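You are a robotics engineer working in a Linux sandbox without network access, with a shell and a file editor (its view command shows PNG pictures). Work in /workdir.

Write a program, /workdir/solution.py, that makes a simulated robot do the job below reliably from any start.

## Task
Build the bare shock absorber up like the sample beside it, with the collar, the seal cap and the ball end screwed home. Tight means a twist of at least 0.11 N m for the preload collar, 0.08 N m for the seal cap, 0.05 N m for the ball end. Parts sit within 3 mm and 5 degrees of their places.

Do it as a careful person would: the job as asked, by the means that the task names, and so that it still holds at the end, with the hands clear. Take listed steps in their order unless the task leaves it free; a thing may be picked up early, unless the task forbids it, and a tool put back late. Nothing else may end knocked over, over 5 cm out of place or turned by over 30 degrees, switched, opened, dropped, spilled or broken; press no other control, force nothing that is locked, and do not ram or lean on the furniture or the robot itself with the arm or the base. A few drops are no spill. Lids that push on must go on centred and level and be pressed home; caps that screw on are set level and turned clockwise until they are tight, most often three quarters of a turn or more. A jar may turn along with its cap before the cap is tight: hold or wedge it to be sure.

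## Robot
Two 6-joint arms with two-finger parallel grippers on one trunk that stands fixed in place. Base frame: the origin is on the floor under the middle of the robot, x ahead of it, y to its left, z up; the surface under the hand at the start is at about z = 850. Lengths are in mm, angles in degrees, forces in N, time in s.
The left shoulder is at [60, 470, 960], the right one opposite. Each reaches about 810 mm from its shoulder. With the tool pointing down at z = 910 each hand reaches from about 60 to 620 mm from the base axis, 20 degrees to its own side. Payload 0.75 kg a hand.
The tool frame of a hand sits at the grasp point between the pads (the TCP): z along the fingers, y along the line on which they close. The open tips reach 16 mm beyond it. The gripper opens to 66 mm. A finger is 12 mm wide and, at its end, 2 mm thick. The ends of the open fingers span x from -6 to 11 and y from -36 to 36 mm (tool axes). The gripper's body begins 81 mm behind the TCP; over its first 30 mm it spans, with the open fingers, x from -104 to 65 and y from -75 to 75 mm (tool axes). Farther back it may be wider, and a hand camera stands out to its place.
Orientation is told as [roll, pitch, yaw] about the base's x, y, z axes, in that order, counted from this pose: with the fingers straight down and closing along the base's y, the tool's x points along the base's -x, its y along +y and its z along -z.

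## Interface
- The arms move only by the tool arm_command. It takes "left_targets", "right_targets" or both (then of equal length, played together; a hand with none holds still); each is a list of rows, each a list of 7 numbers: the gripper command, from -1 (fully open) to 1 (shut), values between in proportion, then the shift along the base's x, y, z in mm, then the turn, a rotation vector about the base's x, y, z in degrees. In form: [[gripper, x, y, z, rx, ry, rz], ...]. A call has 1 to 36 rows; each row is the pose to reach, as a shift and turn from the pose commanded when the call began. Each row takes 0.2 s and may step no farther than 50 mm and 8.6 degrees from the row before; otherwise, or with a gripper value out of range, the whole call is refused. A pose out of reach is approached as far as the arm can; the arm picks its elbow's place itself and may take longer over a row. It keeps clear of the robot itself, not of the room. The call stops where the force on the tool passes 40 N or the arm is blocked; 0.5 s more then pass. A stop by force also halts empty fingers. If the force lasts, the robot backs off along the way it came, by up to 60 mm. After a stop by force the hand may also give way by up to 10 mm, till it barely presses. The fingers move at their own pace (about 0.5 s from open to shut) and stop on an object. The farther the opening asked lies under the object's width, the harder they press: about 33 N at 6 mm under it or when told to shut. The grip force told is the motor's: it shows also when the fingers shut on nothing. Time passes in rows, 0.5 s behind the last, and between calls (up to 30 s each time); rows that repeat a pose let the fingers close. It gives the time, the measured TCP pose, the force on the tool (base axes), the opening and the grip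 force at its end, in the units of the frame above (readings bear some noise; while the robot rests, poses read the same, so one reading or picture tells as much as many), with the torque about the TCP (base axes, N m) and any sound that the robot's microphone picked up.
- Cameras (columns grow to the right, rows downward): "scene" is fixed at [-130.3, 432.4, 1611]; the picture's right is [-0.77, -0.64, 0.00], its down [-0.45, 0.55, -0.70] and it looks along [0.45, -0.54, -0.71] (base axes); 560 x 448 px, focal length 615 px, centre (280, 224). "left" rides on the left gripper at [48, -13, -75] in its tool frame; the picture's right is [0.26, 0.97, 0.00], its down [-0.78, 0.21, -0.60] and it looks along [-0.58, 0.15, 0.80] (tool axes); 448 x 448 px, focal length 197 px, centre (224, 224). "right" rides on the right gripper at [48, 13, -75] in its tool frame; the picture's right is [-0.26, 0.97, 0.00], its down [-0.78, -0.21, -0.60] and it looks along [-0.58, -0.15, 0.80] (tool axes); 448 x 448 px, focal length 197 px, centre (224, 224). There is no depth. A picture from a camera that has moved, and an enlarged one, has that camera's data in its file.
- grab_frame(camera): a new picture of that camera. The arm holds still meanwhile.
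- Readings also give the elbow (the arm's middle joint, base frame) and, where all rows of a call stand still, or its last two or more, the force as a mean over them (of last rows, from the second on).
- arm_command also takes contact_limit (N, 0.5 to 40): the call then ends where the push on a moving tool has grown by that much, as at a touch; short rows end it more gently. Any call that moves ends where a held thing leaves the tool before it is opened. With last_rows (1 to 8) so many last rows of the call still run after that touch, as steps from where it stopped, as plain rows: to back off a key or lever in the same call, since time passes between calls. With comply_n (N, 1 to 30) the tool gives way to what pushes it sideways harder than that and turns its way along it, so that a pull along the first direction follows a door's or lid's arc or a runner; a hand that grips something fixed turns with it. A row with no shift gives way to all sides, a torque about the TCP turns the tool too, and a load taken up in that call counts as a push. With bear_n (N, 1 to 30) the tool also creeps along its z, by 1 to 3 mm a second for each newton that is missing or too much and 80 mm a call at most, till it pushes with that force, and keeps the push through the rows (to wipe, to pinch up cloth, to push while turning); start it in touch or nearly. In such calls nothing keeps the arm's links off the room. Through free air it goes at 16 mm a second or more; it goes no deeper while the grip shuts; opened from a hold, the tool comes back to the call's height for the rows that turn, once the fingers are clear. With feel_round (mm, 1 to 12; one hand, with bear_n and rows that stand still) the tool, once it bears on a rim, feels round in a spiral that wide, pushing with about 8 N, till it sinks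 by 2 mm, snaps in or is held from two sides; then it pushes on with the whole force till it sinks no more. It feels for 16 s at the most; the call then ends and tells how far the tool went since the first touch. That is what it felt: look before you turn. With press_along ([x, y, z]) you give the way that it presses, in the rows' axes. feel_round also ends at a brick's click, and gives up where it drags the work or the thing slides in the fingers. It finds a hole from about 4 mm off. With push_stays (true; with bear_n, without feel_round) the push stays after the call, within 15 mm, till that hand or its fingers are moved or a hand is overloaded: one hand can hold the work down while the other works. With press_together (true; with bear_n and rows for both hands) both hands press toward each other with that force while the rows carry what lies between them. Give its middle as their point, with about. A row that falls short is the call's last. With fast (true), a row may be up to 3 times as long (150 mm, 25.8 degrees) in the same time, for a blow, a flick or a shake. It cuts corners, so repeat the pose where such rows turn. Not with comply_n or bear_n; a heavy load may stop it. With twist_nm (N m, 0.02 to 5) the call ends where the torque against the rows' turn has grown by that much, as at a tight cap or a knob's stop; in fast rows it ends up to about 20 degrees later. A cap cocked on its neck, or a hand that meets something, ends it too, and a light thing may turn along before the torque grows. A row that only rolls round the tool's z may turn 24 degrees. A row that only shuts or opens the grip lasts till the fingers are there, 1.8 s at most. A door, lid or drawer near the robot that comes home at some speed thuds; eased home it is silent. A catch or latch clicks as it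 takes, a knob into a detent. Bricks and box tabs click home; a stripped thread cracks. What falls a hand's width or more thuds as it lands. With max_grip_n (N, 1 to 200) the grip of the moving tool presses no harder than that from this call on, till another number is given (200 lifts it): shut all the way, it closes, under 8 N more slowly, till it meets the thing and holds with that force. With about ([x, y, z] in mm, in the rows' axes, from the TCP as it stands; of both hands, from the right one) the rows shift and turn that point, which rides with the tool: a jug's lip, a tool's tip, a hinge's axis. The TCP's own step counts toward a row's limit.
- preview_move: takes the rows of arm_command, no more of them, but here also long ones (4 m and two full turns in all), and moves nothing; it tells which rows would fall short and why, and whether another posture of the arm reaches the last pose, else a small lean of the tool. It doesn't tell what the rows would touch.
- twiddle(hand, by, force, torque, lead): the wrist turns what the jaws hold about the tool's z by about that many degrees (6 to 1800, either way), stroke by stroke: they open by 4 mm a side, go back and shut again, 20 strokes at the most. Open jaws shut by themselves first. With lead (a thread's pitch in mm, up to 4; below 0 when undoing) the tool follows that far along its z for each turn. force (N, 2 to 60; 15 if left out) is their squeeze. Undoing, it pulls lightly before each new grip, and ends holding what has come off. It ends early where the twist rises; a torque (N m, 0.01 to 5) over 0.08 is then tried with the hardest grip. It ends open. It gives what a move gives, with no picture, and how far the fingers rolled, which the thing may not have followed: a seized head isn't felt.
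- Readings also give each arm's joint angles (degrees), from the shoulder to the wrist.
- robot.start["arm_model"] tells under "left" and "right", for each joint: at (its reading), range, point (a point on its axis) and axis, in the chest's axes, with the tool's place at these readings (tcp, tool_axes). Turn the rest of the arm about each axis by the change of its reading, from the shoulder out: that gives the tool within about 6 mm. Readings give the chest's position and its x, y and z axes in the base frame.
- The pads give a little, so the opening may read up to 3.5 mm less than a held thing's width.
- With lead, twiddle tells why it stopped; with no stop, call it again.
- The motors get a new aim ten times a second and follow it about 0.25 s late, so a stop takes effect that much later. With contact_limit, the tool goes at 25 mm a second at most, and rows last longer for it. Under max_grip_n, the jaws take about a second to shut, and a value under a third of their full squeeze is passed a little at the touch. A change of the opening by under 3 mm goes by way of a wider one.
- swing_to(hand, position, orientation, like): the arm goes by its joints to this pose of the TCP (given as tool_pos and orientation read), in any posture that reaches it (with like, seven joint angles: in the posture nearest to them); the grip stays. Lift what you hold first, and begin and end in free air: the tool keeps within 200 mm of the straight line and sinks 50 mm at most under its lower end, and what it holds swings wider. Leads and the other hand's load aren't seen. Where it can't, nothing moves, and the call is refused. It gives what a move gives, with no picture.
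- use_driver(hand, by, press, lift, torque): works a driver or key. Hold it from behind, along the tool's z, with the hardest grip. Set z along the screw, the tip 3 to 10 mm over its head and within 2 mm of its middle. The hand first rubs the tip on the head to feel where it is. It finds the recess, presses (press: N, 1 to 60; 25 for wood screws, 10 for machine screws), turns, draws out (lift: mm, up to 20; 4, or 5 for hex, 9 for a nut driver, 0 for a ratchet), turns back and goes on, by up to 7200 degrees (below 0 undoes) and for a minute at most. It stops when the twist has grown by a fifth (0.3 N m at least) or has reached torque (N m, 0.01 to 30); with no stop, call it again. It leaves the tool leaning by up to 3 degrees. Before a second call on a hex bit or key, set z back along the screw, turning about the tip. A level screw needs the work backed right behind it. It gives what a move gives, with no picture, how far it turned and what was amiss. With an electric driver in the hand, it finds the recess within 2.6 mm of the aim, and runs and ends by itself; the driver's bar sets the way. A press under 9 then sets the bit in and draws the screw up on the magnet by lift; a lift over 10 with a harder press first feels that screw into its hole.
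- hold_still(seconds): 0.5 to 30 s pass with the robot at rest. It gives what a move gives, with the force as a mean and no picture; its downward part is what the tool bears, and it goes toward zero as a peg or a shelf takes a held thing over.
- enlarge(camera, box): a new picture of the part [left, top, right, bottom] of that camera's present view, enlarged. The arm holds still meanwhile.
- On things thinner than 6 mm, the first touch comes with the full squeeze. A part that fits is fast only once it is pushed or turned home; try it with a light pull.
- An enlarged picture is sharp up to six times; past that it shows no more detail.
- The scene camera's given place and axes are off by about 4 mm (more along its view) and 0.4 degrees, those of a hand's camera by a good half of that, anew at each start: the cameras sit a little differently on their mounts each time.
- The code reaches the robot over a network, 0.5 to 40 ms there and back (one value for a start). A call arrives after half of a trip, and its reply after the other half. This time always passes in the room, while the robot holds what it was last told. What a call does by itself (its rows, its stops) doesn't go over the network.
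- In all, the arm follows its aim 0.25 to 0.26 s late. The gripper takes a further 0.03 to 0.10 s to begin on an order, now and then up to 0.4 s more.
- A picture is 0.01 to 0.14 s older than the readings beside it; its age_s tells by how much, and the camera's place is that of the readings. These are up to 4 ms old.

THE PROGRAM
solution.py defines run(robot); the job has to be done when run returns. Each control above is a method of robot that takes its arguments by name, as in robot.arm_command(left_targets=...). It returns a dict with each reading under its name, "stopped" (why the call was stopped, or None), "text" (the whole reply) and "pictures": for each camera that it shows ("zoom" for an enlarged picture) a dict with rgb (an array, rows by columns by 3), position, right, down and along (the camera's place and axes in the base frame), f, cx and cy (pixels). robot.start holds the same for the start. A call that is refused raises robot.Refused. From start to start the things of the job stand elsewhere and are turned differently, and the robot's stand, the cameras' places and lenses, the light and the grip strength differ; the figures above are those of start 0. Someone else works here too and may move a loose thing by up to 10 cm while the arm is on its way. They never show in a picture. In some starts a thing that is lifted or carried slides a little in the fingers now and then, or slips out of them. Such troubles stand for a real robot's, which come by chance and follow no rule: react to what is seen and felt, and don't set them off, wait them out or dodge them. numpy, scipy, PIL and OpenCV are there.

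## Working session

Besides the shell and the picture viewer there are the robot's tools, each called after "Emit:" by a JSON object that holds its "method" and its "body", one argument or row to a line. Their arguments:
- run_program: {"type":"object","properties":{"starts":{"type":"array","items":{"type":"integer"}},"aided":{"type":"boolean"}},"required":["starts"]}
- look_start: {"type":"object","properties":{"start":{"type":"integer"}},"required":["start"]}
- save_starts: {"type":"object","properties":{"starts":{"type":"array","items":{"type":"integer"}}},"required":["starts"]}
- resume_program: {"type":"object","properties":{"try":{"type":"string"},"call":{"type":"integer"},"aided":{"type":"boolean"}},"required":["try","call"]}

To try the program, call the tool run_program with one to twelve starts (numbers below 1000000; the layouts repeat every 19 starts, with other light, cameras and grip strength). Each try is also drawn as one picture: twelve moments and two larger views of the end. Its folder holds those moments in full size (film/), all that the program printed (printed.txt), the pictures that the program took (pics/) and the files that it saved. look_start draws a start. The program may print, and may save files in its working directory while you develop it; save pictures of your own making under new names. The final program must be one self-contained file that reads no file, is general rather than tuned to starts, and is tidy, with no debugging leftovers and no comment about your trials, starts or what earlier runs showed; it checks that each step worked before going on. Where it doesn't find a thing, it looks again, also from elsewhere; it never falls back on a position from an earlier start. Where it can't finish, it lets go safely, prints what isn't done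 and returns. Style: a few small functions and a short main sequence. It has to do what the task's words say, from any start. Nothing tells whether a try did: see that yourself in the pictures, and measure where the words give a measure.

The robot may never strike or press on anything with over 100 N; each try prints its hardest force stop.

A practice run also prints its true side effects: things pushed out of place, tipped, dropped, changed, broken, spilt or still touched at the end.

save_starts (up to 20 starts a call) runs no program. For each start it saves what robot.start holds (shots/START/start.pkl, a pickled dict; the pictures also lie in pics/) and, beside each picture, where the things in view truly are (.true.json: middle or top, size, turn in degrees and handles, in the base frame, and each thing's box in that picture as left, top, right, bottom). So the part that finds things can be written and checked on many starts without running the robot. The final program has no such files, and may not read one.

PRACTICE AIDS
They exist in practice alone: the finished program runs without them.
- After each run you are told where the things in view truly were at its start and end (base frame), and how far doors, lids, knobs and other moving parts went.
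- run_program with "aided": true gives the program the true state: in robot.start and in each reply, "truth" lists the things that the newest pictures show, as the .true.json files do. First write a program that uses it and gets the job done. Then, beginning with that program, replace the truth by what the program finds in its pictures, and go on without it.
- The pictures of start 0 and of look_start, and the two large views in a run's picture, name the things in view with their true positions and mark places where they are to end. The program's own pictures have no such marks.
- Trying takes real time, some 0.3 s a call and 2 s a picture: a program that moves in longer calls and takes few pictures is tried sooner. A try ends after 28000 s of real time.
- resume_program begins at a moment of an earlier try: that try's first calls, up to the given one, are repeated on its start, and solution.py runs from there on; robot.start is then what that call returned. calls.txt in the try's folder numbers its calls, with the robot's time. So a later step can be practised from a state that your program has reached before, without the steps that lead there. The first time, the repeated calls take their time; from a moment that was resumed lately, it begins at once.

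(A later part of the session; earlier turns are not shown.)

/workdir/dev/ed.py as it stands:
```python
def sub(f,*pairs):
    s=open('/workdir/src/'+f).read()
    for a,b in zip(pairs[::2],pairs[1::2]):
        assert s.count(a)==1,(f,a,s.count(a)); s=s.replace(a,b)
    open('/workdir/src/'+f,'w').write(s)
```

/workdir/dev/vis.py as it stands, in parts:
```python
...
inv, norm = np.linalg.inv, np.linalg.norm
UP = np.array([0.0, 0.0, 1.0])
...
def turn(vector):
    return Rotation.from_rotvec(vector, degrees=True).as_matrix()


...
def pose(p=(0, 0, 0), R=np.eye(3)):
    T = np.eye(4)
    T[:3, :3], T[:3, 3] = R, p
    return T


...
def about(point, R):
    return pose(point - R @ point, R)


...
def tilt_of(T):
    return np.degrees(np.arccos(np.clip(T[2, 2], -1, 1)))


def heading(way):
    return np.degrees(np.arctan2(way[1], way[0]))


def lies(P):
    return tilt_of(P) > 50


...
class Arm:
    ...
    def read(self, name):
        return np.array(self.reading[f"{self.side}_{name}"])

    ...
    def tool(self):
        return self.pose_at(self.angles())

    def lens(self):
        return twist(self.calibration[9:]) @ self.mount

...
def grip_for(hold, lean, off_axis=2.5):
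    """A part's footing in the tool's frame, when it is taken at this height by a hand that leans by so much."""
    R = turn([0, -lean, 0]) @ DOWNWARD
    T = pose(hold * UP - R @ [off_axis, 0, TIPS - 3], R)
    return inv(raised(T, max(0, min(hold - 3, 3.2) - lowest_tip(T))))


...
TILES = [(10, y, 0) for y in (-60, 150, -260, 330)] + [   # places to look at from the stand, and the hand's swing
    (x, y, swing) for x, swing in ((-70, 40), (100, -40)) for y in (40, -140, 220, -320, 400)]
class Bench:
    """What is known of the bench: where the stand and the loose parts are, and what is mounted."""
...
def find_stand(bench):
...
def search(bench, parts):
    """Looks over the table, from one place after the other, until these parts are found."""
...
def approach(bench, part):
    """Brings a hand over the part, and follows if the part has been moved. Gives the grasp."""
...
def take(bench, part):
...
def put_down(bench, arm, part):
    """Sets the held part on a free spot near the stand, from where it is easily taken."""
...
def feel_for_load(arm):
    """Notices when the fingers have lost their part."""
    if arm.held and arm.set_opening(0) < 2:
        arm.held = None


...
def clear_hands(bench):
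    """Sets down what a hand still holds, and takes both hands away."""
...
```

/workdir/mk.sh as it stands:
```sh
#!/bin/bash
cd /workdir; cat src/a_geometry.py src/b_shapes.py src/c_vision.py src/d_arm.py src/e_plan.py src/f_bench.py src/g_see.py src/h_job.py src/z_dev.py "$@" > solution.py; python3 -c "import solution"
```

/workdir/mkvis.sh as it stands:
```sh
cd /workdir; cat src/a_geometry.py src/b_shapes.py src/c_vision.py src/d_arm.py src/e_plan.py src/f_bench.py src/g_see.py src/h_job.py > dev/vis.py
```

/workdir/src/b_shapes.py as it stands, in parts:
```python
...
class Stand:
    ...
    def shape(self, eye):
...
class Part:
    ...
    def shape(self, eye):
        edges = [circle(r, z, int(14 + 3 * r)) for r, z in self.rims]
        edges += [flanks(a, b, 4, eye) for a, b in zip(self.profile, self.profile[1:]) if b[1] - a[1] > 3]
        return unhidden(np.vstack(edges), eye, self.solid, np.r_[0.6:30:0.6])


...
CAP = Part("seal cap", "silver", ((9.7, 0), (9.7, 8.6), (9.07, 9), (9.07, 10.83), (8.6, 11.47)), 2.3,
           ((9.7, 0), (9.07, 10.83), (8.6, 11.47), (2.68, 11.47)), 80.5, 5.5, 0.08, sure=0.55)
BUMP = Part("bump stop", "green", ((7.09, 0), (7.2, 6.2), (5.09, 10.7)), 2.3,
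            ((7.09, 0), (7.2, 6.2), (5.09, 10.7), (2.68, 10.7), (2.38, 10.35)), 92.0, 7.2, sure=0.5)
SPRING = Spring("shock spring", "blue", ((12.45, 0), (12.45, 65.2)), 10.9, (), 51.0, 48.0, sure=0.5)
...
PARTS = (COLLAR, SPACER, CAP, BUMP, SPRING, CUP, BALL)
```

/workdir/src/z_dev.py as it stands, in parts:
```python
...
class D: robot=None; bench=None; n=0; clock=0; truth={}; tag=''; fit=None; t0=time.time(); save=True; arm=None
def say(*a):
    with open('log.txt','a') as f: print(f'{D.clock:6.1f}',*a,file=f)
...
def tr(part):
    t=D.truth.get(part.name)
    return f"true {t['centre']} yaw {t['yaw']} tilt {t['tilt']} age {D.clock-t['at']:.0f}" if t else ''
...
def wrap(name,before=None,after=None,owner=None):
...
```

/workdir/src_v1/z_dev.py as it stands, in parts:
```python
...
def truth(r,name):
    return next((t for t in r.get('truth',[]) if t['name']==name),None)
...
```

View /workdir/dev/v.png

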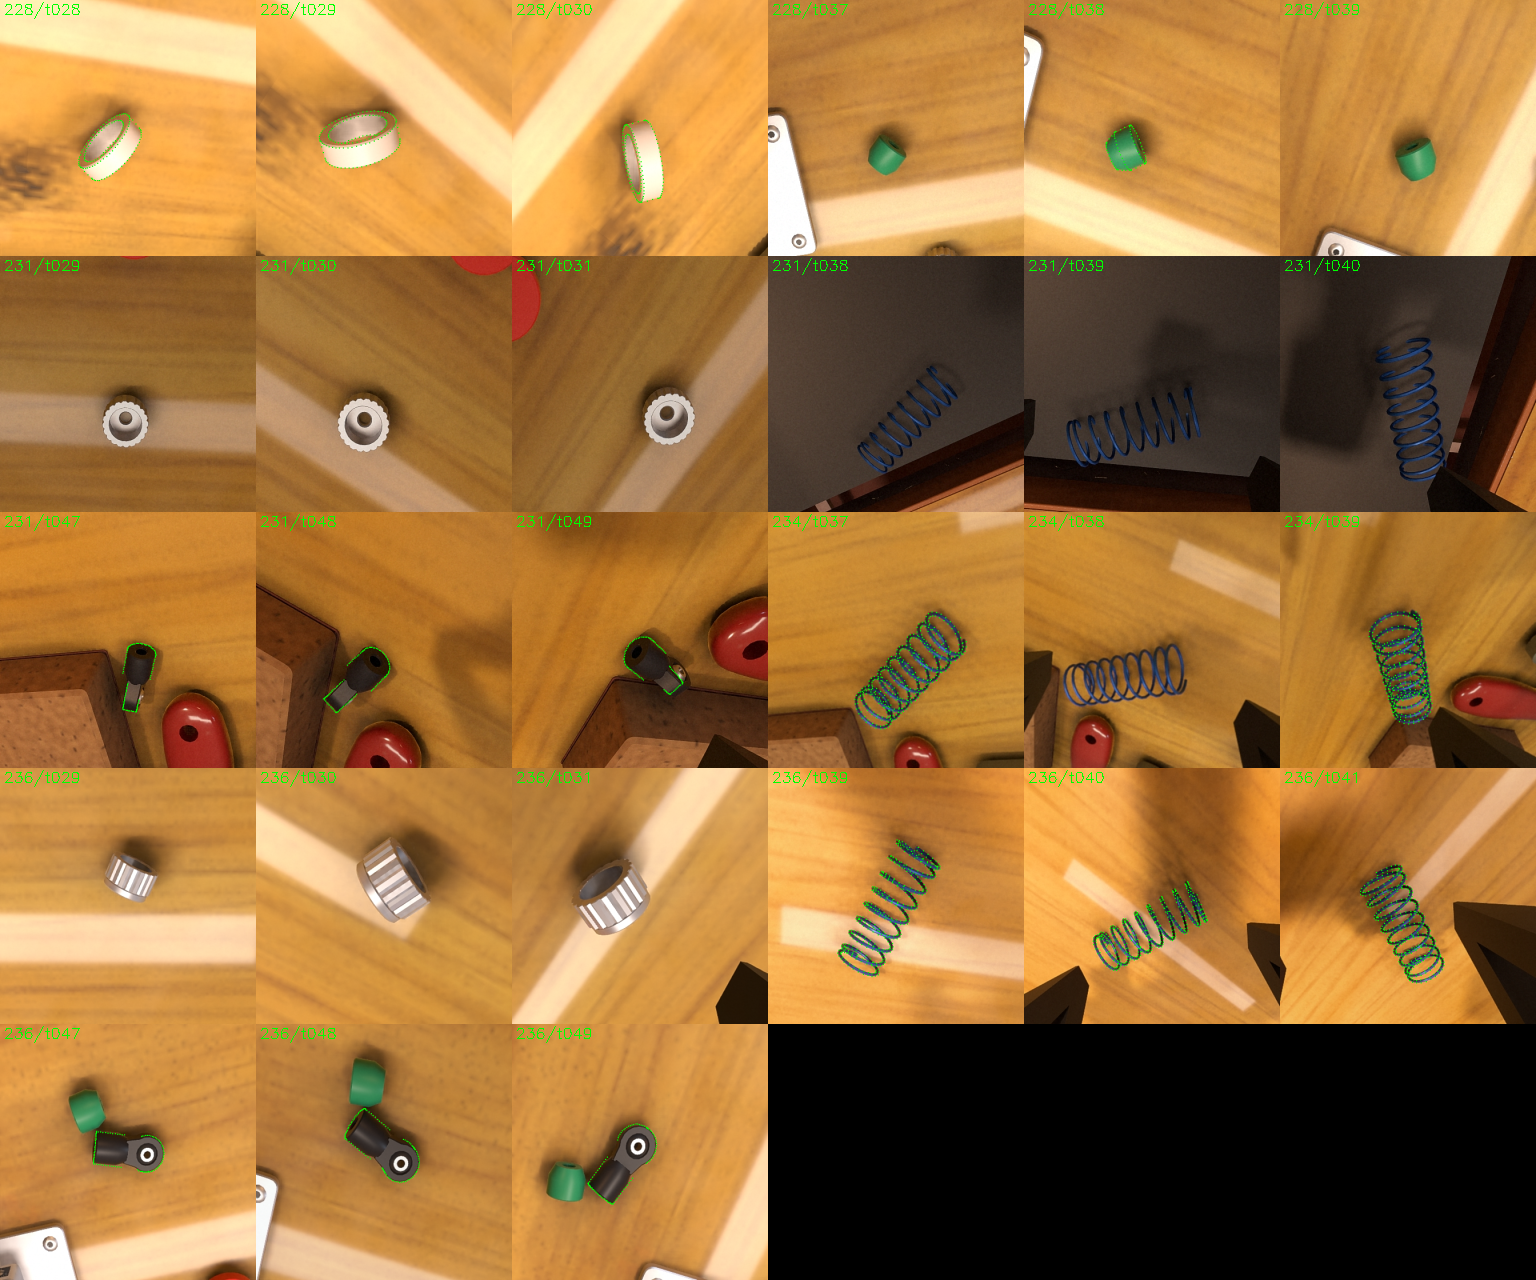

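```bash
cd /workdir/dev; PYTHONPATH=. python - <<'EOF'
from ed import sub
sub('b_shapes.py',"((9.7, 0), (9.07, 10.83), (8.6, 11.47), (2.68, 11.47)), 80.5","((7.5, 0), (9.7, 0), (9.07, 10.83), (8.6, 11.47), (2.68, 11.47)), 80.5",
"((7.09, 0), (7.2, 6.2), (5.09, 10.7), (2.68, 10.7), (2.38, 10.35)), 92.0","((2.7, 0), (7.09, 0), (7.2, 6.2), (5.09, 10.7), (2.68, 10.7), (2.38, 10.35)), 92.0")
EOF
cd ..; bash mkvis.sh; cd dev; python - <<'EOF'
from vis import *
import dataclasses
for p in (CAP,BUMP):
    old=dataclasses.replace(p,rims=p.rims[1:])
    for eye in ([0,0,250],[10,0,250],[40,0,250],[150,0,250],[50,0,90],[90,0,50],[5,0,100]):
        print(p.name,eye,len(p.shape(np.array(eye,float)))-len(old.shape(np.array(eye,float))),end='; ')
    print()
EOF
cat > /workdir/src/exp8.py <<'EOF'


def save_scan(bench,arm,pic,part,places):
    if part in bench.lost:
        D.n+=1; say(f' [{D.n}] scanpic',part.name)
        pickle.dump(dict(tag='scan '+part.name,stand=bench.stand,truth=dict(D.truth),clock=D.clock,side=arm.side,lens=arm.lens(),tool=arm.tool(),width=float(arm.read('width')),centre=places.mean(0),pic={k:pic[k] for k in('rgb','position','right','down','along','f','cx','cy')}),open(f's{D.n:03d}.pkl','wb'))
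wrap('find_in',before=save_scan,after=lambda r,b,arm,pic,part,pl:part in b.lost and say('FOUND',part.name,None if r is None else (part.footing(r)[:3,3].round(),'head %.0f tilt %.0f'%(heading(r[:3,2]),tilt_of(r))),tr(part)))
def tip(bench,part,rng):
    g=globals(); ug,by=upright_grasps,best_yaw
    def tipping(bench,arm,part):
        footing,room=part.footing(bench.loose[part]),bench.room(part)
        for lean,tau in((-32,-76),(32,69)):
            grip=grip_for(part.hold,lean); cost,yaw=by(arm,[footing],grip,2*part.radius+16,room)
            if cost<np.inf:
                f=pose(R=turn(yaw*UP)); yield cost,f@inv(grip),f@about([np.sign(tau)*part.radius,0,0],turn([0,-tau,0])),False
    def random_yaw(arm,places,grip,opening,room,yaws=None):
        if not arm.held: return by(arm,places,grip,opening,room)
        c,y=by(arm,places,grip,opening,room,rng.choice(range(-180,180,10),6)); return c+rng.uniform(0,12),y
    g['upright_grasps'],g['best_yaw']=tipping,random_yaw
    try: take(bench,part)
    finally: g['upright_grasps'],g['best_yaw']=ug,by
def _run(robot):
    bench=Bench(robot); find_stand(bench); search(bench,PARTS)
    rng=np.random.default_rng(int(abs(robot.start['left_tool_pos'][0])*10))
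    for part in [PARTS[i] for i in rng.permutation([2,3,4,5,6,int(rng.integers(2))])]:
        try: tip(bench,part,rng)
        except Trouble as e:
            print(part.name,'not tipped',e)
            for arm in bench.arms:
                feel_for_load(arm)
                if arm.held: put_down(bench,arm,part)
            continue
        bench.loose.pop(part); bench.lost.add(part); events=[]; t0=D.clock; bench.tiles=cycle(TILES); first=None
        say('TIPPED',part.name)
        for k in range(6):
            try:
                holder=next((a for a in bench.arms if a.held),None)
                if holder: put_down(bench,holder,part); continue
                if part not in bench.loose:
                    search(bench,[part]); first=first or dict(D.truth[part.name])
                    if part not in bench.loose: events.append('unfound'); break
                if not lies(bench.loose[part]):
                    approach(bench,part)
                    if not lies(bench.loose[part]): events.append('seen upright'); break
                take(bench,part); events.append('righted')
            except Trouble as e:
                events.append(str(e)[:40])
                for arm in bench.arms: feel_for_load(arm)
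        t=D.truth[part.name]; msg=f"{part.name}: tilt {first['tilt']} z {first['centre'][2]} -> {t['tilt']} {events} {D.clock-t0:.0f}s"
        print(msg); say('RESULT',msg); bench.lost.discard(part)
    clear_hands(bench)
EOF
cd /workdir; ./mk.sh src/exp8.py
```

```text
seal cap [0, 0, 250] 0; seal cap [10, 0, 250] 0; seal cap [40, 0, 250] 0; seal cap [150, 0, 250] 0; seal cap [50, 0, 90] 0; seal cap [90, 0, 50] 0; seal cap [5, 0, 100] 0; 
bump stop [0, 0, 250] 0; bump stop [10, 0, 250] 0; bump stop [40, 0, 250] 0; bump stop [150, 0, 250] 0; bump stop [50, 0, 90] 0; bump stop [90, 0, 50] 0; bump stop [5, 0, 100] 0; /workdir/dev/vis.py:103: RuntimeWarning: divide by zero encountered in scalar divide
  half = np.arccos(np.clip((r0 + (r1 - r0) * (eye[2] - z0) / (z1 - z0)) / norm(way), -1, 1))
```

Emit:
{"method": "run_program", "body": {
  "starts": [4000,4001,4002,4003,4004,4005],
  "aided": true
}}

```text
start 4000: the program ran to its end; ended at 1377 s after 415 calls; force stops 0; side effects: sh spring on the floor; picture: runs/034_start4000/film.png
truly, at the start (base frame, mm): bump stop middle [326.0, -75.0, 855.0], turned -93.0 degrees; spacer ring middle [436.0, 383.0, 854.0], turned -2.0 degrees; shock spring middle [411.0, -2.0, 882.0], turned -162.0 degrees; spring cup middle [458.0, 227.0, 856.0], turned 121.0 degrees; preload collar middle [503.0, 46.0, 854.0], turned 107.0 degrees; seal cap middle [374.0, 366.0, 856.0], turned -108.0 degrees; ball end middle [296.0, 121.0, 864.0], turned 66.0 degrees; steering wheel middle [566.0, 256.0, 1002.0], turned to 0.0 degrees (shut 0.0, open 35.0); steering trim knob middle [607.0, 268.0, 1043.0], turned to -0.0 degrees (shut -90.0, open 90.0); transmitter power switch middle [607.0, 317.0,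 1042.0], slid to 0.0 (shut 0.0, open 8.0); yellow-ringed spare front wheel middle [560.0, 150.0, 867.0], turned -90.0 degrees; radio transmitter middle [610.0, 282.0, 966.0], turned -90.0 degrees; truing lever middle [626.0, 3.0, 1005.0], turned to -0.0 degrees (shut 0.0, open 28.0); truer switch middle [594.0, 54.0, 890.0], slid to 0.0 (shut 0.0, open 12.0); truer arbor middle [633.0, -20.0, 920.0], turned to -0.0 degrees (shut 0.0, open 360.0); sanding block middle [590.0, -215.0, 865.0], turned 0.0 degrees
truly, at the end (base frame, mm): bump stop middle [284.0, -46.0, 855.0], turned 45.0 degrees; spacer ring middle [284.0, 311.0, 854.0], turned -121.0 degrees; shock spring middle [414.0, 133.0, 13.0], turned 73.0 degrees; spring cup middle [417.0, 309.0, 856.0], turned -95.0 degrees; preload collar middle [503.0, 46.0, 854.0], turned 107.0 degrees; seal cap middle [345.0, 342.0, 856.0], turned 150.0 degrees; ball end middle [281.0, 88.0, 864.0], turned 46.0 degrees; transmitter power switch middle [607.0, 317.0, 1042.0], slid to 0.0 (shut 0.0, open 8.0); steering wheel middle [566.0, 256.0, 1002.0], turned to 0.0 degrees (shut 0.0, open 35.0); steering trim knob middle [607.0, 268.0, 1043.0], turned to -0.0 degrees (shut -90.0, open 90.0); charging lead plug middle [565.0, 577.0, 853.0], turned 0.0 degrees; radio transmitter middle [610.0, 282.0, 966.0], turned -90.0 degrees; pack C connector middle [556.0, 689.0, 879.0], turned to -0.0 degrees (shut 0.0, open 40.0)
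truly, parts that move: steering wheel turns from 0 (shut) to 35 (open) degrees: 0 at the start, 0 to 0 on the way, 0 at the end; steering trim knob turns from -90 (shut) to 90 (open) degrees: -0 at the start, -0 to -0 on the way, -0 at the end; transmitter power switch slides from 0 (shut) to 8 (open) mm: 0 at the start, 0 to 0 on the way, 0 at the end; truing lever turns from 0 (shut) to 28 (open) degrees: -0 at the start, -0 to -0 on the way, -0 at the end; truer switch slides from 0 (shut) to 12 (open) mm: 0 at the start, 0 to 0 on the way, 0 at the end; truer arbor turns from 0 (shut) to 360 (open) degrees: -0 at the start, -0 to -0 on the way, -0 at the end; pack C connector turns from 0 (shut) to 40 (open) degrees: -0 at the start, -0 to -0 on the way, -0 at the end; throttle trigger turns from 0 (shut) to 24 (open) degrees: -0 at the start, -0 to -0 on the way, -0 at the end
spacer ring: tilt 0 z 854.0 -> 0 ['seen upright'] 22s
ball end: tilt 97 z 855.0 -> 0 ['righted', 'seen upright'] 114s
seal cap: tilt 180 z 856.0 -> 180 ['the seal cap is no longer where it was', 'the seal cap is no longer where it was', 'no hand gets at the seal cap', 'no hand gets at the seal cap', 'no hand gets at the seal cap', 'no hand gets at the seal cap'] 410s
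bump stop: tilt 90 z 856.0 -> 0 ['righted', 'seen upright'] 77s
spring cup: tilt 0 z 856.0 -> 0 ['seen upright'] 18s
shock spring: tilt 90 z 13.0 -> 90 ['unfound'] 382s

start 4001: the program ran to its end; ended at 1006 s after 325 calls; force stops 0; side effects: sh spring is still touched; sh end is still touched; picture: runs/034_start4001/film.png
truly, at the start (base frame, mm): bump stop middle [303.0, 253.0, 855.0], turned 172.0 degrees; spacer ring middle [251.0, 158.0, 854.0], turned 179.0 degrees; shock spring middle [362.0, -180.0, 882.0], turned 79.0 degrees; spring cup middle [299.0, 329.0, 856.0], turned 99.0 degrees; preload collar middle [407.0, -21.0, 854.0], turned 8.0 degrees; seal cap middle [401.0, 125.0, 856.0], turned -112.0 degrees; ball end middle [241.0, 25.0, 864.0], turned -127.0 degrees; steering wheel middle [516.0, 206.0, 1002.0], turned to 0.0 degrees (shut 0.0, open 35.0); steering trim knob middle [557.0, 218.0, 1043.0], turned to -0.0 degrees (shut -90.0, open 90.0); transmitter power switch middle [557.0, 267.0, 1042.0], slid to 0.0 (shut 0.0, open 8.0); radio transmitter middle [560.0, 232.0, 966.0], turned -90.0 degrees; yellow-ringed spare front wheel middle [510.0, 100.0, 867.0], turned -90.0 degrees; truing lever middle [575.0, -47.0, 1005.0], turned to -0.0 degrees (shut 0.0, open 28.0); truer switch middle [544.0, 4.0, 890.0], slid to 0.0 (shut 0.0, open 12.0); truer arbor middle [583.0, -70.0, 920.0], turned to -0.0 degrees (shut 0.0, open 360.0); sanding block middle [540.0, -265.0, 865.0], turned 0.0 degrees
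truly, at the end (base frame, mm): bump stop middle [169.0, 72.0, 841.0], turned -63.0 degrees; spacer ring middle [251.0, 158.0, 854.0], turned 179.0 degrees; shock spring middle [159.0, 70.0, 845.0], turned 161.0 degrees; spring cup middle [299.0, 329.0, 856.0], turned 99.0 degrees; preload collar middle [232.0, -48.0, 854.0], turned -178.0 degrees; seal cap middle [216.0, 318.0, 860.0], turned 67.0 degrees; ball end middle [192.0, 40.0, 987.0], turned -69.0 degrees; yellow-ringed spare front wheel middle [510.0, 100.0, 867.0], turned -90.0 degrees; steering wheel middle [516.0, 206.0, 1002.0], turned to 0.0 degrees (shut 0.0, open 35.0); transmitter power switch middle [557.0, 267.0, 1042.0], slid to 0.0 (shut 0.0, open 8.0); truer switch middle [544.0, 4.0, 890.0], slid to 0.0 (shut 0.0, open 12.0); truing lever middle [575.0, -47.0, 1005.0], turned to -0.0 degrees (shut 0.0, open 28.0); steering trim knob middle [557.0, 218.0, 1043.0], turned to -0.0 degrees (shut -90.0, open 90.0); battery pack middle [507.0, 653.0, 869.0], turned -90.0 degrees; truer arbor middle [583.0, -70.0, 920.0], turned to -0.0 degrees (shut 0.0, open 360.0); radio transmitter middle [560.0, 232.0, 966.0], turned -90.0 degrees
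truly, parts that move: steering wheel turns from 0 (shut) to 35 (open) degrees: 0 at the start, 0 to 0 on the way, 0 at the end; steering trim knob turns from -90 (shut) to 90 (open) degrees: -0 at the start, -0 to -0 on the way, -0 at the end; transmitter power switch slides from 0 (shut) to 8 (open) mm: 0 at the start, 0 to 0 on the way, 0 at the end; truing lever turns from 0 (shut) to 28 (open) degrees: -0 at the start, -0 to -0 on the way, -0 at the end; truer switch slides from 0 (shut) to 12 (open) mm: 0 at the start, 0 to 0 on the way, 0 at the end; truer arbor turns from 0 (shut) to 360 (open) degrees: -0 at the start, -0 to -0 on the way, -0 at the end
preload collar: tilt 0 z 854.0 -> 0 ['seen upright'] 20s
shock spring: tilt 111 z 856.0 -> 111 ['unfound'] 333s
seal cap: tilt 90 z 860.0 -> 90 ['the left arm was held up', 'the left arm was held up', 'the left arm was held up', 'the left arm was held up', 'the left arm was held up', 'the left arm was held up'] 329s
bump stop not tipped stopped in row 15 (left hand): the held thing left the tool; the commanded pose is now the measured one
ball end not tipped the right arm was held up
.tool()), aloft(arm, T))
    ~~~~~~~~^^^^^^^^^^^^^^^^^^^^^^^^^^^^^^^^^^^^^^^
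  File "solution.py", line 1369, in g
    try: r=f(*a,**k)
           ~^^^^^^^^
  File "solution.py", line 610, in move
    self.play(path[1:], touching)
    ~~~~~~~~~^^^^^^^^^^^^^^^^^^^^
  File "solution.py", line 1369, in g
    try: r=f(*a,**k)
           ~^^^^^^^^
  File "solution.py", line 585, in play
    self.send(commands)
    ~~~~~~~~~^^^^^^^^^^
  File "solution.py", line 576, in send
    raise Trouble(self.reading["stopped"] or f"the {self.side} arm was held up")
<run_path>.Trouble: the right arm was held up

start 4002: the program ran to its end; ended at 967 s after 324 calls; force stops 0; side effects: none; picture: runs/034_start4002/film.png
truly, at the start (base frame, mm): bump stop middle [388.0, 15.0, 855.0], turned -39.0 degrees; spacer ring middle [469.0, 303.0, 854.0], turned 25.0 degrees; shock spring middle [453.0, -90.0, 882.0], turned 52.0 degrees; spring cup middle [359.0, 333.0, 856.0], turned 140.0 degrees; preload collar middle [447.0, 0.0, 854.0], turned 136.0 degrees; seal cap middle [528.0, 294.0, 856.0], turned -134.0 degrees; ball end middle [460.0, 60.0, 864.0], turned -178.0 degrees; steering wheel middle [616.0, 306.0, 1002.0], turned to 0.0 degrees (shut 0.0, open 35.0); steering trim knob middle [657.0, 318.0, 1043.0], turned to -0.0 degrees (shut -90.0, open 90.0); yellow-ringed spare front wheel middle [610.0, 200.0, 867.0], turned -90.0 degrees; transmitter power switch middle [657.0, 367.0, 1042.0], slid to 0.0 (shut 0.0, open 8.0); truing lever middle [676.0, 53.0, 1005.0], turned to -0.0 degrees (shut 0.0, open 28.0); radio transmitter middle [660.0, 332.0, 966.0], turned -90.0 degrees; truer switch middle [644.0, 104.0, 890.0], slid to 0.0 (shut 0.0, open 12.0)
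truly, at the end (base frame, mm): bump stop middle [335.0, -41.0, 855.0], turned -53.0 degrees; spacer ring middle [469.0, 303.0, 854.0], turned 25.0 degrees; shock spring middle [374.0, -31.0, 863.0], turned -11.0 degrees; spring cup middle [333.0, 278.0, 856.0], turned 30.0 degrees; preload collar middle [336.0, 137.0, 854.0], turned -19.0 degrees; seal cap middle [314.0, 251.0, 860.0], turned -93.0 degrees; ball end middle [330.0, 54.0, 864.0], turned 55.0 degrees; steering wheel middle [616.0, 306.0, 1002.0], turned to 0.0 degrees (shut 0.0, open 35.0); transmitter power switch middle [657.0, 367.0, 1042.0], slid to 0.0 (shut 0.0, open 8.0); steering trim knob middle [657.0, 318.0, 1043.0], turned to -0.0 degrees (shut -90.0, open 90.0)
truly, parts that move: steering wheel turns from 0 (shut) to 35 (open) degrees: 0 at the start, 0 to 0 on the way, 0 at the end; steering trim knob turns from -90 (shut) to 90 (open) degrees: -0 at the start, -0 to -0 on the way, -0 at the end; transmitter power switch slides from 0 (shut) to 8 (open) mm: 0 at the start, 0 to 0 on the way, 0 at the end; truing lever turns from 0 (shut) to 28 (open) degrees: -0 at the start, -0 to -0 on the way, -0 at the end; truer switch slides from 0 (shut) to 12 (open) mm: 0 at the start, 0 to 0 on the way, 0 at the end; truer arbor turns from 0 (shut) to 360 (open) degrees: -0 at the start, -0 to -0 on the way, -0 at the end; throttle trigger turns from 0 (shut) to 24 (open) degrees: -0 at the start, -0 to -0 on the way, -0 at the end; pack D connector turns from 0 (shut) to 40 (open) degrees: -0 at the start, -0 to -0 on the way, -0 at the end
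bump stop: tilt 90 z 856.0 -> 0 ['righted', 'seen upright'] 137s
preload collar: tilt 0 z 854.0 -> 0 ['seen upright'] 18s
seal cap: tilt 90 z 860.0 -> 90 ['no hand gets at the seal cap', 'no hand gets at the seal cap', 'no hand gets at the seal cap', 'no hand gets at the seal cap', 'no hand gets at the seal cap', 'no hand gets at the seal cap'] 4s
ball end: tilt 97 z 855.0 -> 0 ['righted', 'seen upright'] 100s
spring cup: tilt 0 z 856.0 -> 0 ['seen upright'] 17s
shock spring: tilt 90 z 863.0 -> 90 ['unfound'] 308s

start 4003: the program ran to its end; ended at 534 s after 195 calls; force stops 0; side effects: none; picture: runs/034_start4003/film.png
truly, at the start (base frame, mm): bump stop middle [344.0, 183.0, 855.0], turned -78.0 degrees; spacer ring middle [551.0, 25.0, 854.0], turned -159.0 degrees; shock spring middle [414.0, -116.0, 882.0], turned 151.0 degrees; spring cup middle [420.0, 421.0, 856.0], turned 11.0 degrees; preload collar middle [545.0, 120.0, 854.0], turned 49.0 degrees; seal cap middle [390.0, 299.0, 856.0], turned -150.0 degrees; ball end middle [341.0, 143.0, 864.0], turned 174.0 degrees; steering wheel middle [616.0, 306.0, 1002.0], turned to 0.0 degrees (shut 0.0, open 35.0); steering trim knob middle [657.0, 318.0, 1043.0], turned to -0.0 degrees (shut -90.0, open 90.0); yellow-ringed spare front wheel middle [610.0, 200.0, 867.0], turned -90.0 degrees; truing lever middle [676.0, 53.0, 1005.0], turned to -0.0 degrees (shut 0.0, open 28.0); radio transmitter middle [660.0, 332.0, 966.0], turned -90.0 degrees; truer switch middle [644.0, 104.0, 890.0], slid to 0.0 (shut 0.0, open 12.0)
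truly, at the end (base frame, mm): bump stop middle [344.0, 183.0, 855.0], turned -78.0 degrees; spacer ring middle [551.0, 25.0, 854.0], turned -159.0 degrees; shock spring middle [469.0, 411.0, 882.0], turned -167.0 degrees; spring cup middle [335.0, 411.0, 856.0], turned 100.0 degrees; preload collar middle [545.0, 120.0, 854.0], turned 49.0 degrees; seal cap middle [390.0, 299.0, 856.0], turned -150.0 degrees; ball end middle [337.0, -42.0, 864.0], turned 29.0 degrees; steering wheel middle [616.0, 306.0, 1002.0], turned to 0.0 degrees (shut 0.0, open 35.0); radio transmitter middle [660.0, 332.0, 966.0], turned -90.0 degrees; red charging lead middle [673.0, 535.0, 853.0]; black charging lead middle [676.0, 541.0, 854.0]; yellow-ringed spare front wheel middle [610.0, 200.0, 867.0], turned -90.0 degrees; steering trim knob middle [657.0, 318.0, 1043.0], turned to -0.0 degrees (shut -90.0, open 90.0); battery pack middle [607.0, 753.0, 869.0], turned -90.0 degrees; truer switch middle [644.0, 104.0, 890.0], slid to 0.0 (shut 0.0, open 12.0); yellow-ringed spare rear wheel middle [830.0, 410.0, 880.0], turned -90.0 degrees
truly, parts that move: steering wheel turns from 0 (shut) to 35 (open) degrees: 0 at the start, 0 to 0 on the way, 0 at the end; steering trim knob turns from -90 (shut) to 90 (open) degrees: -0 at the start, -0 to -0 on the way, -0 at the end; truing lever turns from 0 (shut) to 28 (open) degrees: -0 at the start, -0 to -0 on the way, -0 at the end; truer switch slides from 0 (shut) to 12 (open) mm: 0 at the start, 0 to 0 on the way, 0 at the end; truer arbor turns from 0 (shut) to 360 (open) degrees: -0 at the start, -0 to -0 on the way, -0 at the end; transmitter power switch slides from 0 (shut) to 8 (open) mm: 0 at the start, 0 to 0 on the way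, 0 at the end; throttle trigger turns from 0 (shut) to 24 (open) degrees: -0 at the start, -0 to -0 on the way, -0 at the end
spring cup: tilt 0 z 856.0 -> 0 ['seen upright'] 47s
ball end: tilt 87 z 856.0 -> 0 ['righted', 'seen upright'] 162s
shock spring: tilt 90 z 863.0 -> 0 ['righted', 'the left arm does not reach [ 442.  426.', 'the left arm does not reach [ 442.  426.', 'the left arm does not reach [ 442.  426.', 'the left arm does not reach [ 442.  426.', 'the left arm does not reach [ 442.  426.'] 104s
bump stop not tipped the left arm does not reach [ 442.  426. 1032.]
seal cap not tipped the left arm does not reach [ 442.  426. 1032.]
preload collar not tipped the left arm does not reach [ 442.  426. 1032.]
The left hand could not be taken away: the left arm does not reach [ 442.  426. 1032.].

start 4004: the program ran to its end; ended at 612 s after 172 calls; force stops 1, the hardest at 40 N; side effects: sh spring is still touched; sh end is still touched; picture: runs/034_start4004/film.png
truly, at the start (base frame, mm): bump stop middle [320.0, 44.0, 855.0], turned 24.0 degrees; spacer ring middle [366.0, 216.0, 854.0], turned 7.0 degrees; shock spring middle [347.0, -111.0, 882.0], turned -43.0 degrees; spring cup middle [325.0, 133.0, 856.0], turned -15.0 degrees; preload collar middle [443.0, 49.0, 854.0], turned 83.0 degrees; seal cap middle [498.0, 243.0, 856.0], turned -156.0 degrees; ball end middle [427.0, -82.0, 864.0], turned -175.0 degrees; steering wheel middle [566.0, 156.0, 1002.0], turned to 0.0 degrees (shut 0.0, open 35.0); steering trim knob middle [607.0, 168.0, 1043.0], turned to -0.0 degrees (shut -90.0, open 90.0); transmitter power switch middle [607.0, 217.0, 1042.0], slid to 0.0 (shut 0.0, open 8.0); yellow-ringed spare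 front wheel middle [560.0, 50.0, 867.0], turned -90.0 degrees; truing lever middle [625.0, -97.0, 1005.0], turned to -0.0 degrees (shut 0.0, open 28.0); radio transmitter middle [610.0, 182.0, 966.0], turned -90.0 degrees; truer switch middle [594.0, -46.0, 890.0], slid to 0.0 (shut 0.0, open 12.0); truer arbor middle [633.0, -120.0, 920.0], turned to -0.0 degrees (shut 0.0, open 360.0)
truly, at the end (base frame, mm): bump stop middle [320.0, 44.0, 855.0], turned 24.0 degrees; spacer ring middle [287.0, -144.0, 854.0], turned 101.0 degrees; shock spring middle [391.0, -224.0, 862.0], turned -159.0 degrees; spring cup middle [284.0, 126.0, 856.0], turned 50.0 degrees; preload collar middle [443.0, 49.0, 854.0], turned 83.0 degrees; seal cap middle [498.0, 243.0, 856.0], turned -156.0 degrees; ball end middle [394.0, -204.0, 883.0], turned 27.0 degrees; sanding block middle [590.0, -315.0, 865.0], turned 0.0 degrees; truer switch middle [594.0, -46.0, 890.0], slid to 0.0 (shut 0.0, open 12.0); tyre truer middle [650.0, -120.0, 910.0], turned -90.0 degrees; truing lever middle [625.0, -97.0, 1005.0], turned to -0.0 degrees (shut 0.0, open 28.0); dusting brush middle [670.0, -250.0, 858.0], turned 0.0 degrees; yellow-ringed spare front wheel middle [560.0, 50.0, 867.0], turned -90.0 degrees; steering wheel middle [566.0, 156.0, 1002.0], turned to 0.0 degrees (shut 0.0, open 35.0); battery pack middle [557.0, 603.0, 869.0], turned -90.0 degrees; transmitter power switch middle [607.0, 217.0, 1042.0], slid to 0.0 (shut 0.0, open 8.0)
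truly, parts that move: steering wheel turns from 0 (shut) to 35 (open) degrees: 0 at the start, 0 to 0 on the way, 0 at the end; steering trim knob turns from -90 (shut) to 90 (open) degrees: -0 at the start, -0 to -0 on the way, -0 at the end; transmitter power switch slides from 0 (shut) to 8 (open) mm: 0 at the start, 0 to 0 on the way, 0 at the end; truing lever turns from 0 (shut) to 28 (open) degrees: -0 at the start, -0 to -0 on the way, -0 at the end; truer switch slides from 0 (shut) to 12 (open) mm: 0 at the start, 0 to 0 on the way, 0 at the end; truer arbor turns from 0 (shut) to 360 (open) degrees: -0 at the start, -0 to -0 on the way, -0 at the end; throttle trigger turns from 0 (shut) to 24 (open) degrees: -0 at the start, -0 to -0 on the way, -0 at the end
shock spring: tilt 90 z 863.0 -> 90 ['unfound'] 329s
spacer ring: tilt 0 z 854.0 -> 0 ['seen upright'] 13s
spring cup: tilt 0 z 856.0 -> 0 ['seen upright'] 24s
ball end not tipped stopped in row 2 (right hand): the force on the tool passed its limit at 40 N (the readings are from after the stop); the commanded pose is now the measured one
ile "solution.py", line 846, in travel
    arm.move(aloft(arm, arm.tool()), aloft(arm, T))
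    ~~~~~~~~^^^^^^^^^^^^^^^^^^^^^^^^^^^^^^^^^^^^^^^
  File "solution.py", line 1369, in g
    try: r=f(*a,**k)
           ~^^^^^^^^
  File "solution.py", line 609, in move
    path += self.path_to(goal, pace, path[-1]) + [self.angles_for(goal)] * (goal is not goals[-1])
            ~~~~~~~~~~~~^^^^^^^^^^^^^^^^^^^^^^
  File "solution.py", line 594, in path_to
    raise Trouble(f"the {self.side} arm does not reach {goal[:3, 3].round()}")
<run_path>.Trouble: the right arm does not reach [ 385. -174. 1042.]

start 4005: the program ran to its end; ended at 1243 s after 427 calls; force stops 0; side effects: sh spring is still touched; picture: runs/034_start4005/film.png
truly, at the start (base frame, mm): bump stop middle [298.0, -103.0, 855.0], turned 63.0 degrees; spacer ring middle [251.0, -198.0, 854.0], turned 88.0 degrees; shock spring middle [397.0, -178.0, 882.0], turned -12.0 degrees; spring cup middle [390.0, -250.0, 856.0], turned 83.0 degrees; preload collar middle [385.0, -333.0, 854.0], turned 157.0 degrees; seal cap middle [327.0, -352.0, 856.0], turned 68.0 degrees; ball end middle [252.0, -324.0, 864.0], turned -86.0 degrees; pack C connector middle [506.0, 339.0, 879.0], turned to -0.0 degrees (shut 0.0, open 40.0); battery pack middle [506.0, 353.0, 869.0], turned -90.0 degrees; truing lever middle [576.0, -347.0, 1005.0], turned to -0.0 degrees (shut 0.0, open 28.0); pack D connector middle [606.0, 339.0, 879.0], turned to -0.0 degrees (shut 0.0, open 40.0); battery pack middle [606.0, 353.0, 869.0], turned -90.0 degrees; hex driver middle [439.0, 717.0, 859.0], turned 1.0 degrees; truer arbor middle [583.0, -370.0, 920.0], turned to -0.0 degrees (shut 0.0, open 360.0); charging lead plug middle [515.0, 227.0, 853.0], turned 0.0 degrees; sanding block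 middle [540.0, -565.0, 865.0], turned 0.0 degrees
truly, at the end (base frame, mm): bump stop middle [230.0, -82.0, 855.0], turned 170.0 degrees; spacer ring middle [234.0, -212.0, 854.0], turned 170.0 degrees; shock spring middle [396.0, -178.0, 883.0], turned -12.0 degrees; spring cup middle [390.0, -250.0, 856.0], turned 83.0 degrees; seal cap middle [263.0, -469.0, 856.0], turned 61.0 degrees; ball end middle [245.0, -289.0, 855.0], turned -28.0 degrees; yellow-ringed spare front wheel middle [510.0, -200.0, 867.0], turned -90.0 degrees; steering wheel middle [516.0, -94.0, 1002.0], turned to 0.0 degrees (shut 0.0, open 35.0); radio transmitter middle [560.0, -68.0, 966.0], turned -90.0 degrees; steering trim knob middle [557.0, -82.0, 1043.0], turned to -0.0 degrees (shut -90.0, open 90.0); transmitter power switch middle [557.0, -33.0, 1042.0], slid to 0.0 (shut 0.0, open 8.0); truing lever middle [576.0, -347.0, 1005.0], turned to -0.0 degrees (shut 0.0, open 28.0); truer arbor middle [583.0, -370.0, 920.0], turned to -0.0 degrees (shut 0.0, open 360.0); tyre truer middle [600.0, -370.0, 910.0], turned -90.0 degrees; white-ringed spare front wheel middle [700.0, -190.0, 867.0], turned -90.0 degrees; red charging lead middle [573.0, 135.0, 853.0]
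truly, parts that move: pack C connector turns from 0 (shut) to 40 (open) degrees: -0 at the start, -0 to -0 on the way, -0 at the end; truing lever turns from 0 (shut) to 28 (open) degrees: -0 at the start, -0 to -0 on the way, -0 at the end; pack D connector turns from 0 (shut) to 40 (open) degrees: -0 at the start, -0 to -0 on the way, -0 at the end; truer arbor turns from 0 (shut) to 360 (open) degrees: -0 at the start, -0 to -0 on the way, -0 at the end; pliers handle turns from 0 (shut) to 32 (open) degrees: 0 at the start, 0 to 0 on the way, 0 at the end; steering wheel turns from 0 (shut) to 35 (open) degrees: 0 at the start, 0 to 0 on the way, 0 at the end; steering trim knob turns from -90 (shut) to 90 (open) degrees: -0 at the start, -0 to -0 on the way, -0 at the end; transmitter power switch slides from 0 (shut) to 8 (open) mm: 0 at the start, 0 to 0 on the way, 0 at the end
seal cap: tilt 180 z 856.0 -> 180 ['the seal cap is no longer where it was', 'no hand gets at the seal cap', 'no hand gets at the seal cap', 'no hand gets at the seal cap', 'no hand gets at the seal cap', 'no hand gets at the seal cap'] 287s
spacer ring not tipped the right arm does not reach [ 219.  -49. 1046.]
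ball end: tilt 97 z 855.0 -> 97 ['righted', 'righted', 'righted', 'the ball end does not show under the han', 'righted', 'righted'] 617s
bump stop: tilt 90 z 856.0 -> 0 ['righted', 'seen upright'] 86s
shock spring not tipped the right arm does not reach [ 389. -164. 1095.]
ile "solution.py", line 846, in travel
    arm.move(aloft(arm, arm.tool()), aloft(arm, T))
    ~~~~~~~~^^^^^^^^^^^^^^^^^^^^^^^^^^^^^^^^^^^^^^^
  File "solution.py", line 1369, in g
    try: r=f(*a,**k)
           ~^^^^^^^^
  File "solution.py", line 609, in move
    path += self.path_to(goal, pace, path[-1]) + [self.angles_for(goal)] * (goal is not goals[-1])
            ~~~~~~~~~~~~^^^^^^^^^^^^^^^^^^^^^^
  File "solution.py", line 594, in path_to
    raise Trouble(f"the {self.side} arm does not reach {goal[:3, 3].round()}")
<run_path>.Trouble: the right arm does not reach [ 389. -164. 1095.]
```

```bash
cd /workdir; grep -n -A45 "TIPPED seal cap" runs/034_start4001/log.txt | grep -v "likely\|scanpic" | cut -c1-210 | head -40; echo ......; grep -B3 -A3 "held up" runs/034_start4001/log.txt | cut -c1-230 | head -24; echo; echo 4004; grep -B14 "passed its limit" runs/034_start4004/log.txt | cut -c1-210 | head -18
```

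```text
181: 575.7 TIPPED seal cap
182- 584.8 SCAN right [339. -38. 850.]
186- 584.8  [44] far seal cap share 0.45 off [   0.66    1.07   10.67 -179.69    0.      0.38] doubt [2.  2.  2.  6.  6.  0.1]
187- 584.8     like 0.30 colour 0.50 NO [357.66  74.38 859.04] spin -24 true [216.0, 318.0, 860.0] yaw 67.0 tilt 90 age 0
188- 584.8  [45] far seal cap share 0.41 off [ 0.83 -1.29  0.81  0.25 -0.24 -0.  ] doubt [2.  2.  2.  6.  6.  0.1]
189- 584.8     like 0.30 colour 0.50 NO [357.55  74.19 858.87] spin -24 true [216.0, 318.0, 860.0] yaw 67.0 tilt 90 age 0
190- 584.8 FOUND seal cap None true [216.0, 318.0, 860.0] yaw 67.0 tilt 90 age 0
191- 600.1 SCAN left [340. 172. 850.]
195- 600.1 FOUND seal cap None true [216.0, 318.0, 860.0] yaw 67.0 tilt 90 age 0
196- 613.4 SCAN right [ 339. -238.  850.]
200- 613.4  [48] far seal cap share 0.18 off [  0.02  -0.7   12.9  179.19  -0.     1.91] doubt [2.  2.  2.  6.  6.  0.1]
201- 613.4     like 0.10 colour 0.73 NO [ 389.31 -269.32  859.68] spin 69 true [216.0, 318.0, 860.0] yaw 67.0 tilt 90 age 0
202- 613.4 FOUND seal cap None true [216.0, 318.0, 860.0] yaw 67.0 tilt 90 age 0
203- 626.6 SCAN left [340. 352. 850.]
207- 626.6 FOUND seal cap None true [216.0, 318.0, 860.0] yaw 67.0 tilt 90 age 0
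208- 637.4 SCAN left [260.  62. 850.]
211- 637.4  [51] far seal cap share 0.31 off [ 1.62  1.19  0.01  0.   -0.    0.  ] doubt [2.  2.  0.4 0.2 0.2 0.1]
212- 637.4     like 0.34 colour 0.42 NO [363.31  18.21 850.01] spin 0 true [216.0, 318.0, 860.0] yaw 67.0 tilt 90 age 0
214- 637.4 FOUND seal cap None true [216.0, 318.0, 860.0] yaw 67.0 tilt 90 age 0
215- 651.4 SCAN right [ 259. -118.  850.]
219- 651.4 FOUND seal cap None true [216.0, 318.0, 860.0] yaw 67.0 tilt 90 age 0
220- 664.2 SCAN left [260. 242. 850.]
224- 664.2  [54] far seal cap share 0.52 off [  -0.14   -1.01   12.45 -177.27    0.     -2.83] doubt [2.  2.  2.  6.  6.  0.1]
225- 664.2     like 0.68 colour 0.92 ok [215.14 314.27 859.84] spin -18 true [216.0, 318.0, 860.0] yaw 67.0 tilt 90 age 0
226- 664.2 FOUND seal cap (array([220., 312., 850.]), 'head -23 tilt 92') true [216.0, 318.0, 860.0] yaw 67.0 tilt 90 age 0
......
 695.3  [60] table seal cap share 0.72 off [ 0.29  1.27 -3.03 -0.03 -0.19  0.  ] doubt [2.5 2.5 3.  4.  4.  0.1]
 695.3     like 0.87 colour 0.54 ok [229.18 306.1  858.2 ] spin 114 true [216.0, 318.0, 860.0] yaw 67.0 tilt 90 age 0
 696.3    call 184 arm_command stopped: None ["left hand out of reach, approached as far as the arm can: row 1 (row 1: the arm would meet the robot's body; short by 5.0 mm and 0.0 degrees)"]
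 696.3 TROUBLE in play : the left arm was held up
 696.3 TROUBLE in move : the left arm was held up
 696.3 TROUBLE in take : the left arm was held up
 696.3 TAKE seal cap call 184
 696.3 GRASP seal cap left yaw -0 lean -32 direct False lies True tilt 15
 705.9   open 66 l tips [-131.74  286.2   199.47] tilt 0.0 F [-2.  3. -3.] w 65.9 g 0.1
--
 729.4    call 196 arm_command stopped: None ["left hand out of reach, approached as far as the arm can: row 1 (row 1: the arm would meet the robot's body; short by 9.0 mm and 1.0 degrees)"]
 730.1    call 197 arm_command stopped: None ["left hand out of reach, approached as far as the arm can: row 1 (row 1: the arm would meet the robot's body; short by 9.0 mm and 1.0 degrees)"]
 730.8    call 198 arm_command stopped: None ["left hand out of reach, approached as far as the arm can: row 1 (row 1: the arm would meet the robot's body; short by 10.0 mm and 1.0 degrees)"]
 730.8 TROUBLE in play : the left arm was held up
 730.8 TROUBLE in move : the left arm was held up
 730.8 TROUBLE in settle : the left arm was held up
 730.8 TROUBLE in settle : the left arm was held up
 730.8 TROUBLE in take : the left arm was held up
 730.8 TAKE seal cap call 198
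 730.8 GRASP seal cap left yaw -0 lean -32 direct False lies True tilt 15
 740.7   open 66 l tips [-134.19  289.15  200.35] tilt 0.4 F [-2.  3. -4.] w 65.9 g 0.1
--
 782.4    call 217 arm_command stopped: None ["left hand out of reach, approached as far as the arm can: row 1 (row 1: the arm would meet the robot's body; short by 9.0 mm and 1.0 degrees)"]
 783.1    call 218 arm_command stopped: None ["left hand out of reach, approached as far as the arm can: row 1 (row 1: the arm would meet the robot's body; short by 9.0 mm and 1.0 degrees)"]

4004
 582.1    likely ball end [(0.34, [427.0, -82.0]), (0.35, [427.0, -83.0])]
 582.1  [54] far ball end share 0.91 off [ 0.03 -0.84 -0.12 -0.06 -0.08  4.86] doubt [ 2.   2.   0.4  0.2  0.2 10. ]
 582.1     like 0.89 colour 1.00 ok [427.05 -83.12 849.88] spin 5 true [427.0, -82.0, 864.0] yaw -175.0 tilt 0 age 0
 582.1    likely seal cap [(0.84, [429.0, -78.0]), (0.87, [428.0, 19.0])]
 582.1    likely spacer ring [(0.89, [408.0, -10.0]), (0.92, [433.0, 22.0])]
 582.1    likely spring cup [(0.96, [382.0, -203.0])]
 582.1 GRASP ball end right yaw 100 lean 32 direct False lies False tilt 21
 590.3  [55] table ball end share 0.87 off [-0.59  1.98  0.44  0.05  0.01  0.77] doubt [ 3.   3.   1.5  0.2  0.2 10. ]
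 590.3     like 0.82 colour 1.00 ok [426.3  -81.2  850.44] spin 6 true [427.0, -82.0, 864.0] yaw -175.0 tilt 0 age 0
 593.0   settled [ 0.52 -0.29 -1.45]
 593.9   settled [ 1.4  -0.98  0.88]
 596.2   open 0 r tips [ 50.58 -56.51   5.95] tilt 32.1 F [-1. -2.  2.] w 10.8 g 11.4
 597.2   open 0 r tips [ 50.36 -56.23   5.93] tilt 32.3 F [3. 2. 3.] w 10.4 g 28.6
 597.2 PUT DOWN ball end
 610.7    call 171 arm_command stopped: stopped in row 2 (right hand): the force on the tool passed its limit at 40 N (the readings are from after the stop); the commanded pose is now the measured one ['stops s
 610.7 TROUBLE in play : stopped in row 2 (right hand): the force on the tool passed its limit at 40 N (the readings are from after the stop); the commanded pose is now the measured one
 610.7 TROUBLE in move : stopped in row 2 (right hand): the force on the tool passed its limit at 40 N (the readings are from after the stop); the commanded pose is now the measured one
 610.7 TROUBLE in settle : stopped in row 2 (right hand): the force on the tool passed its limit at 40 N (the readings are from after the stop); the commanded pose is now the measured one
```

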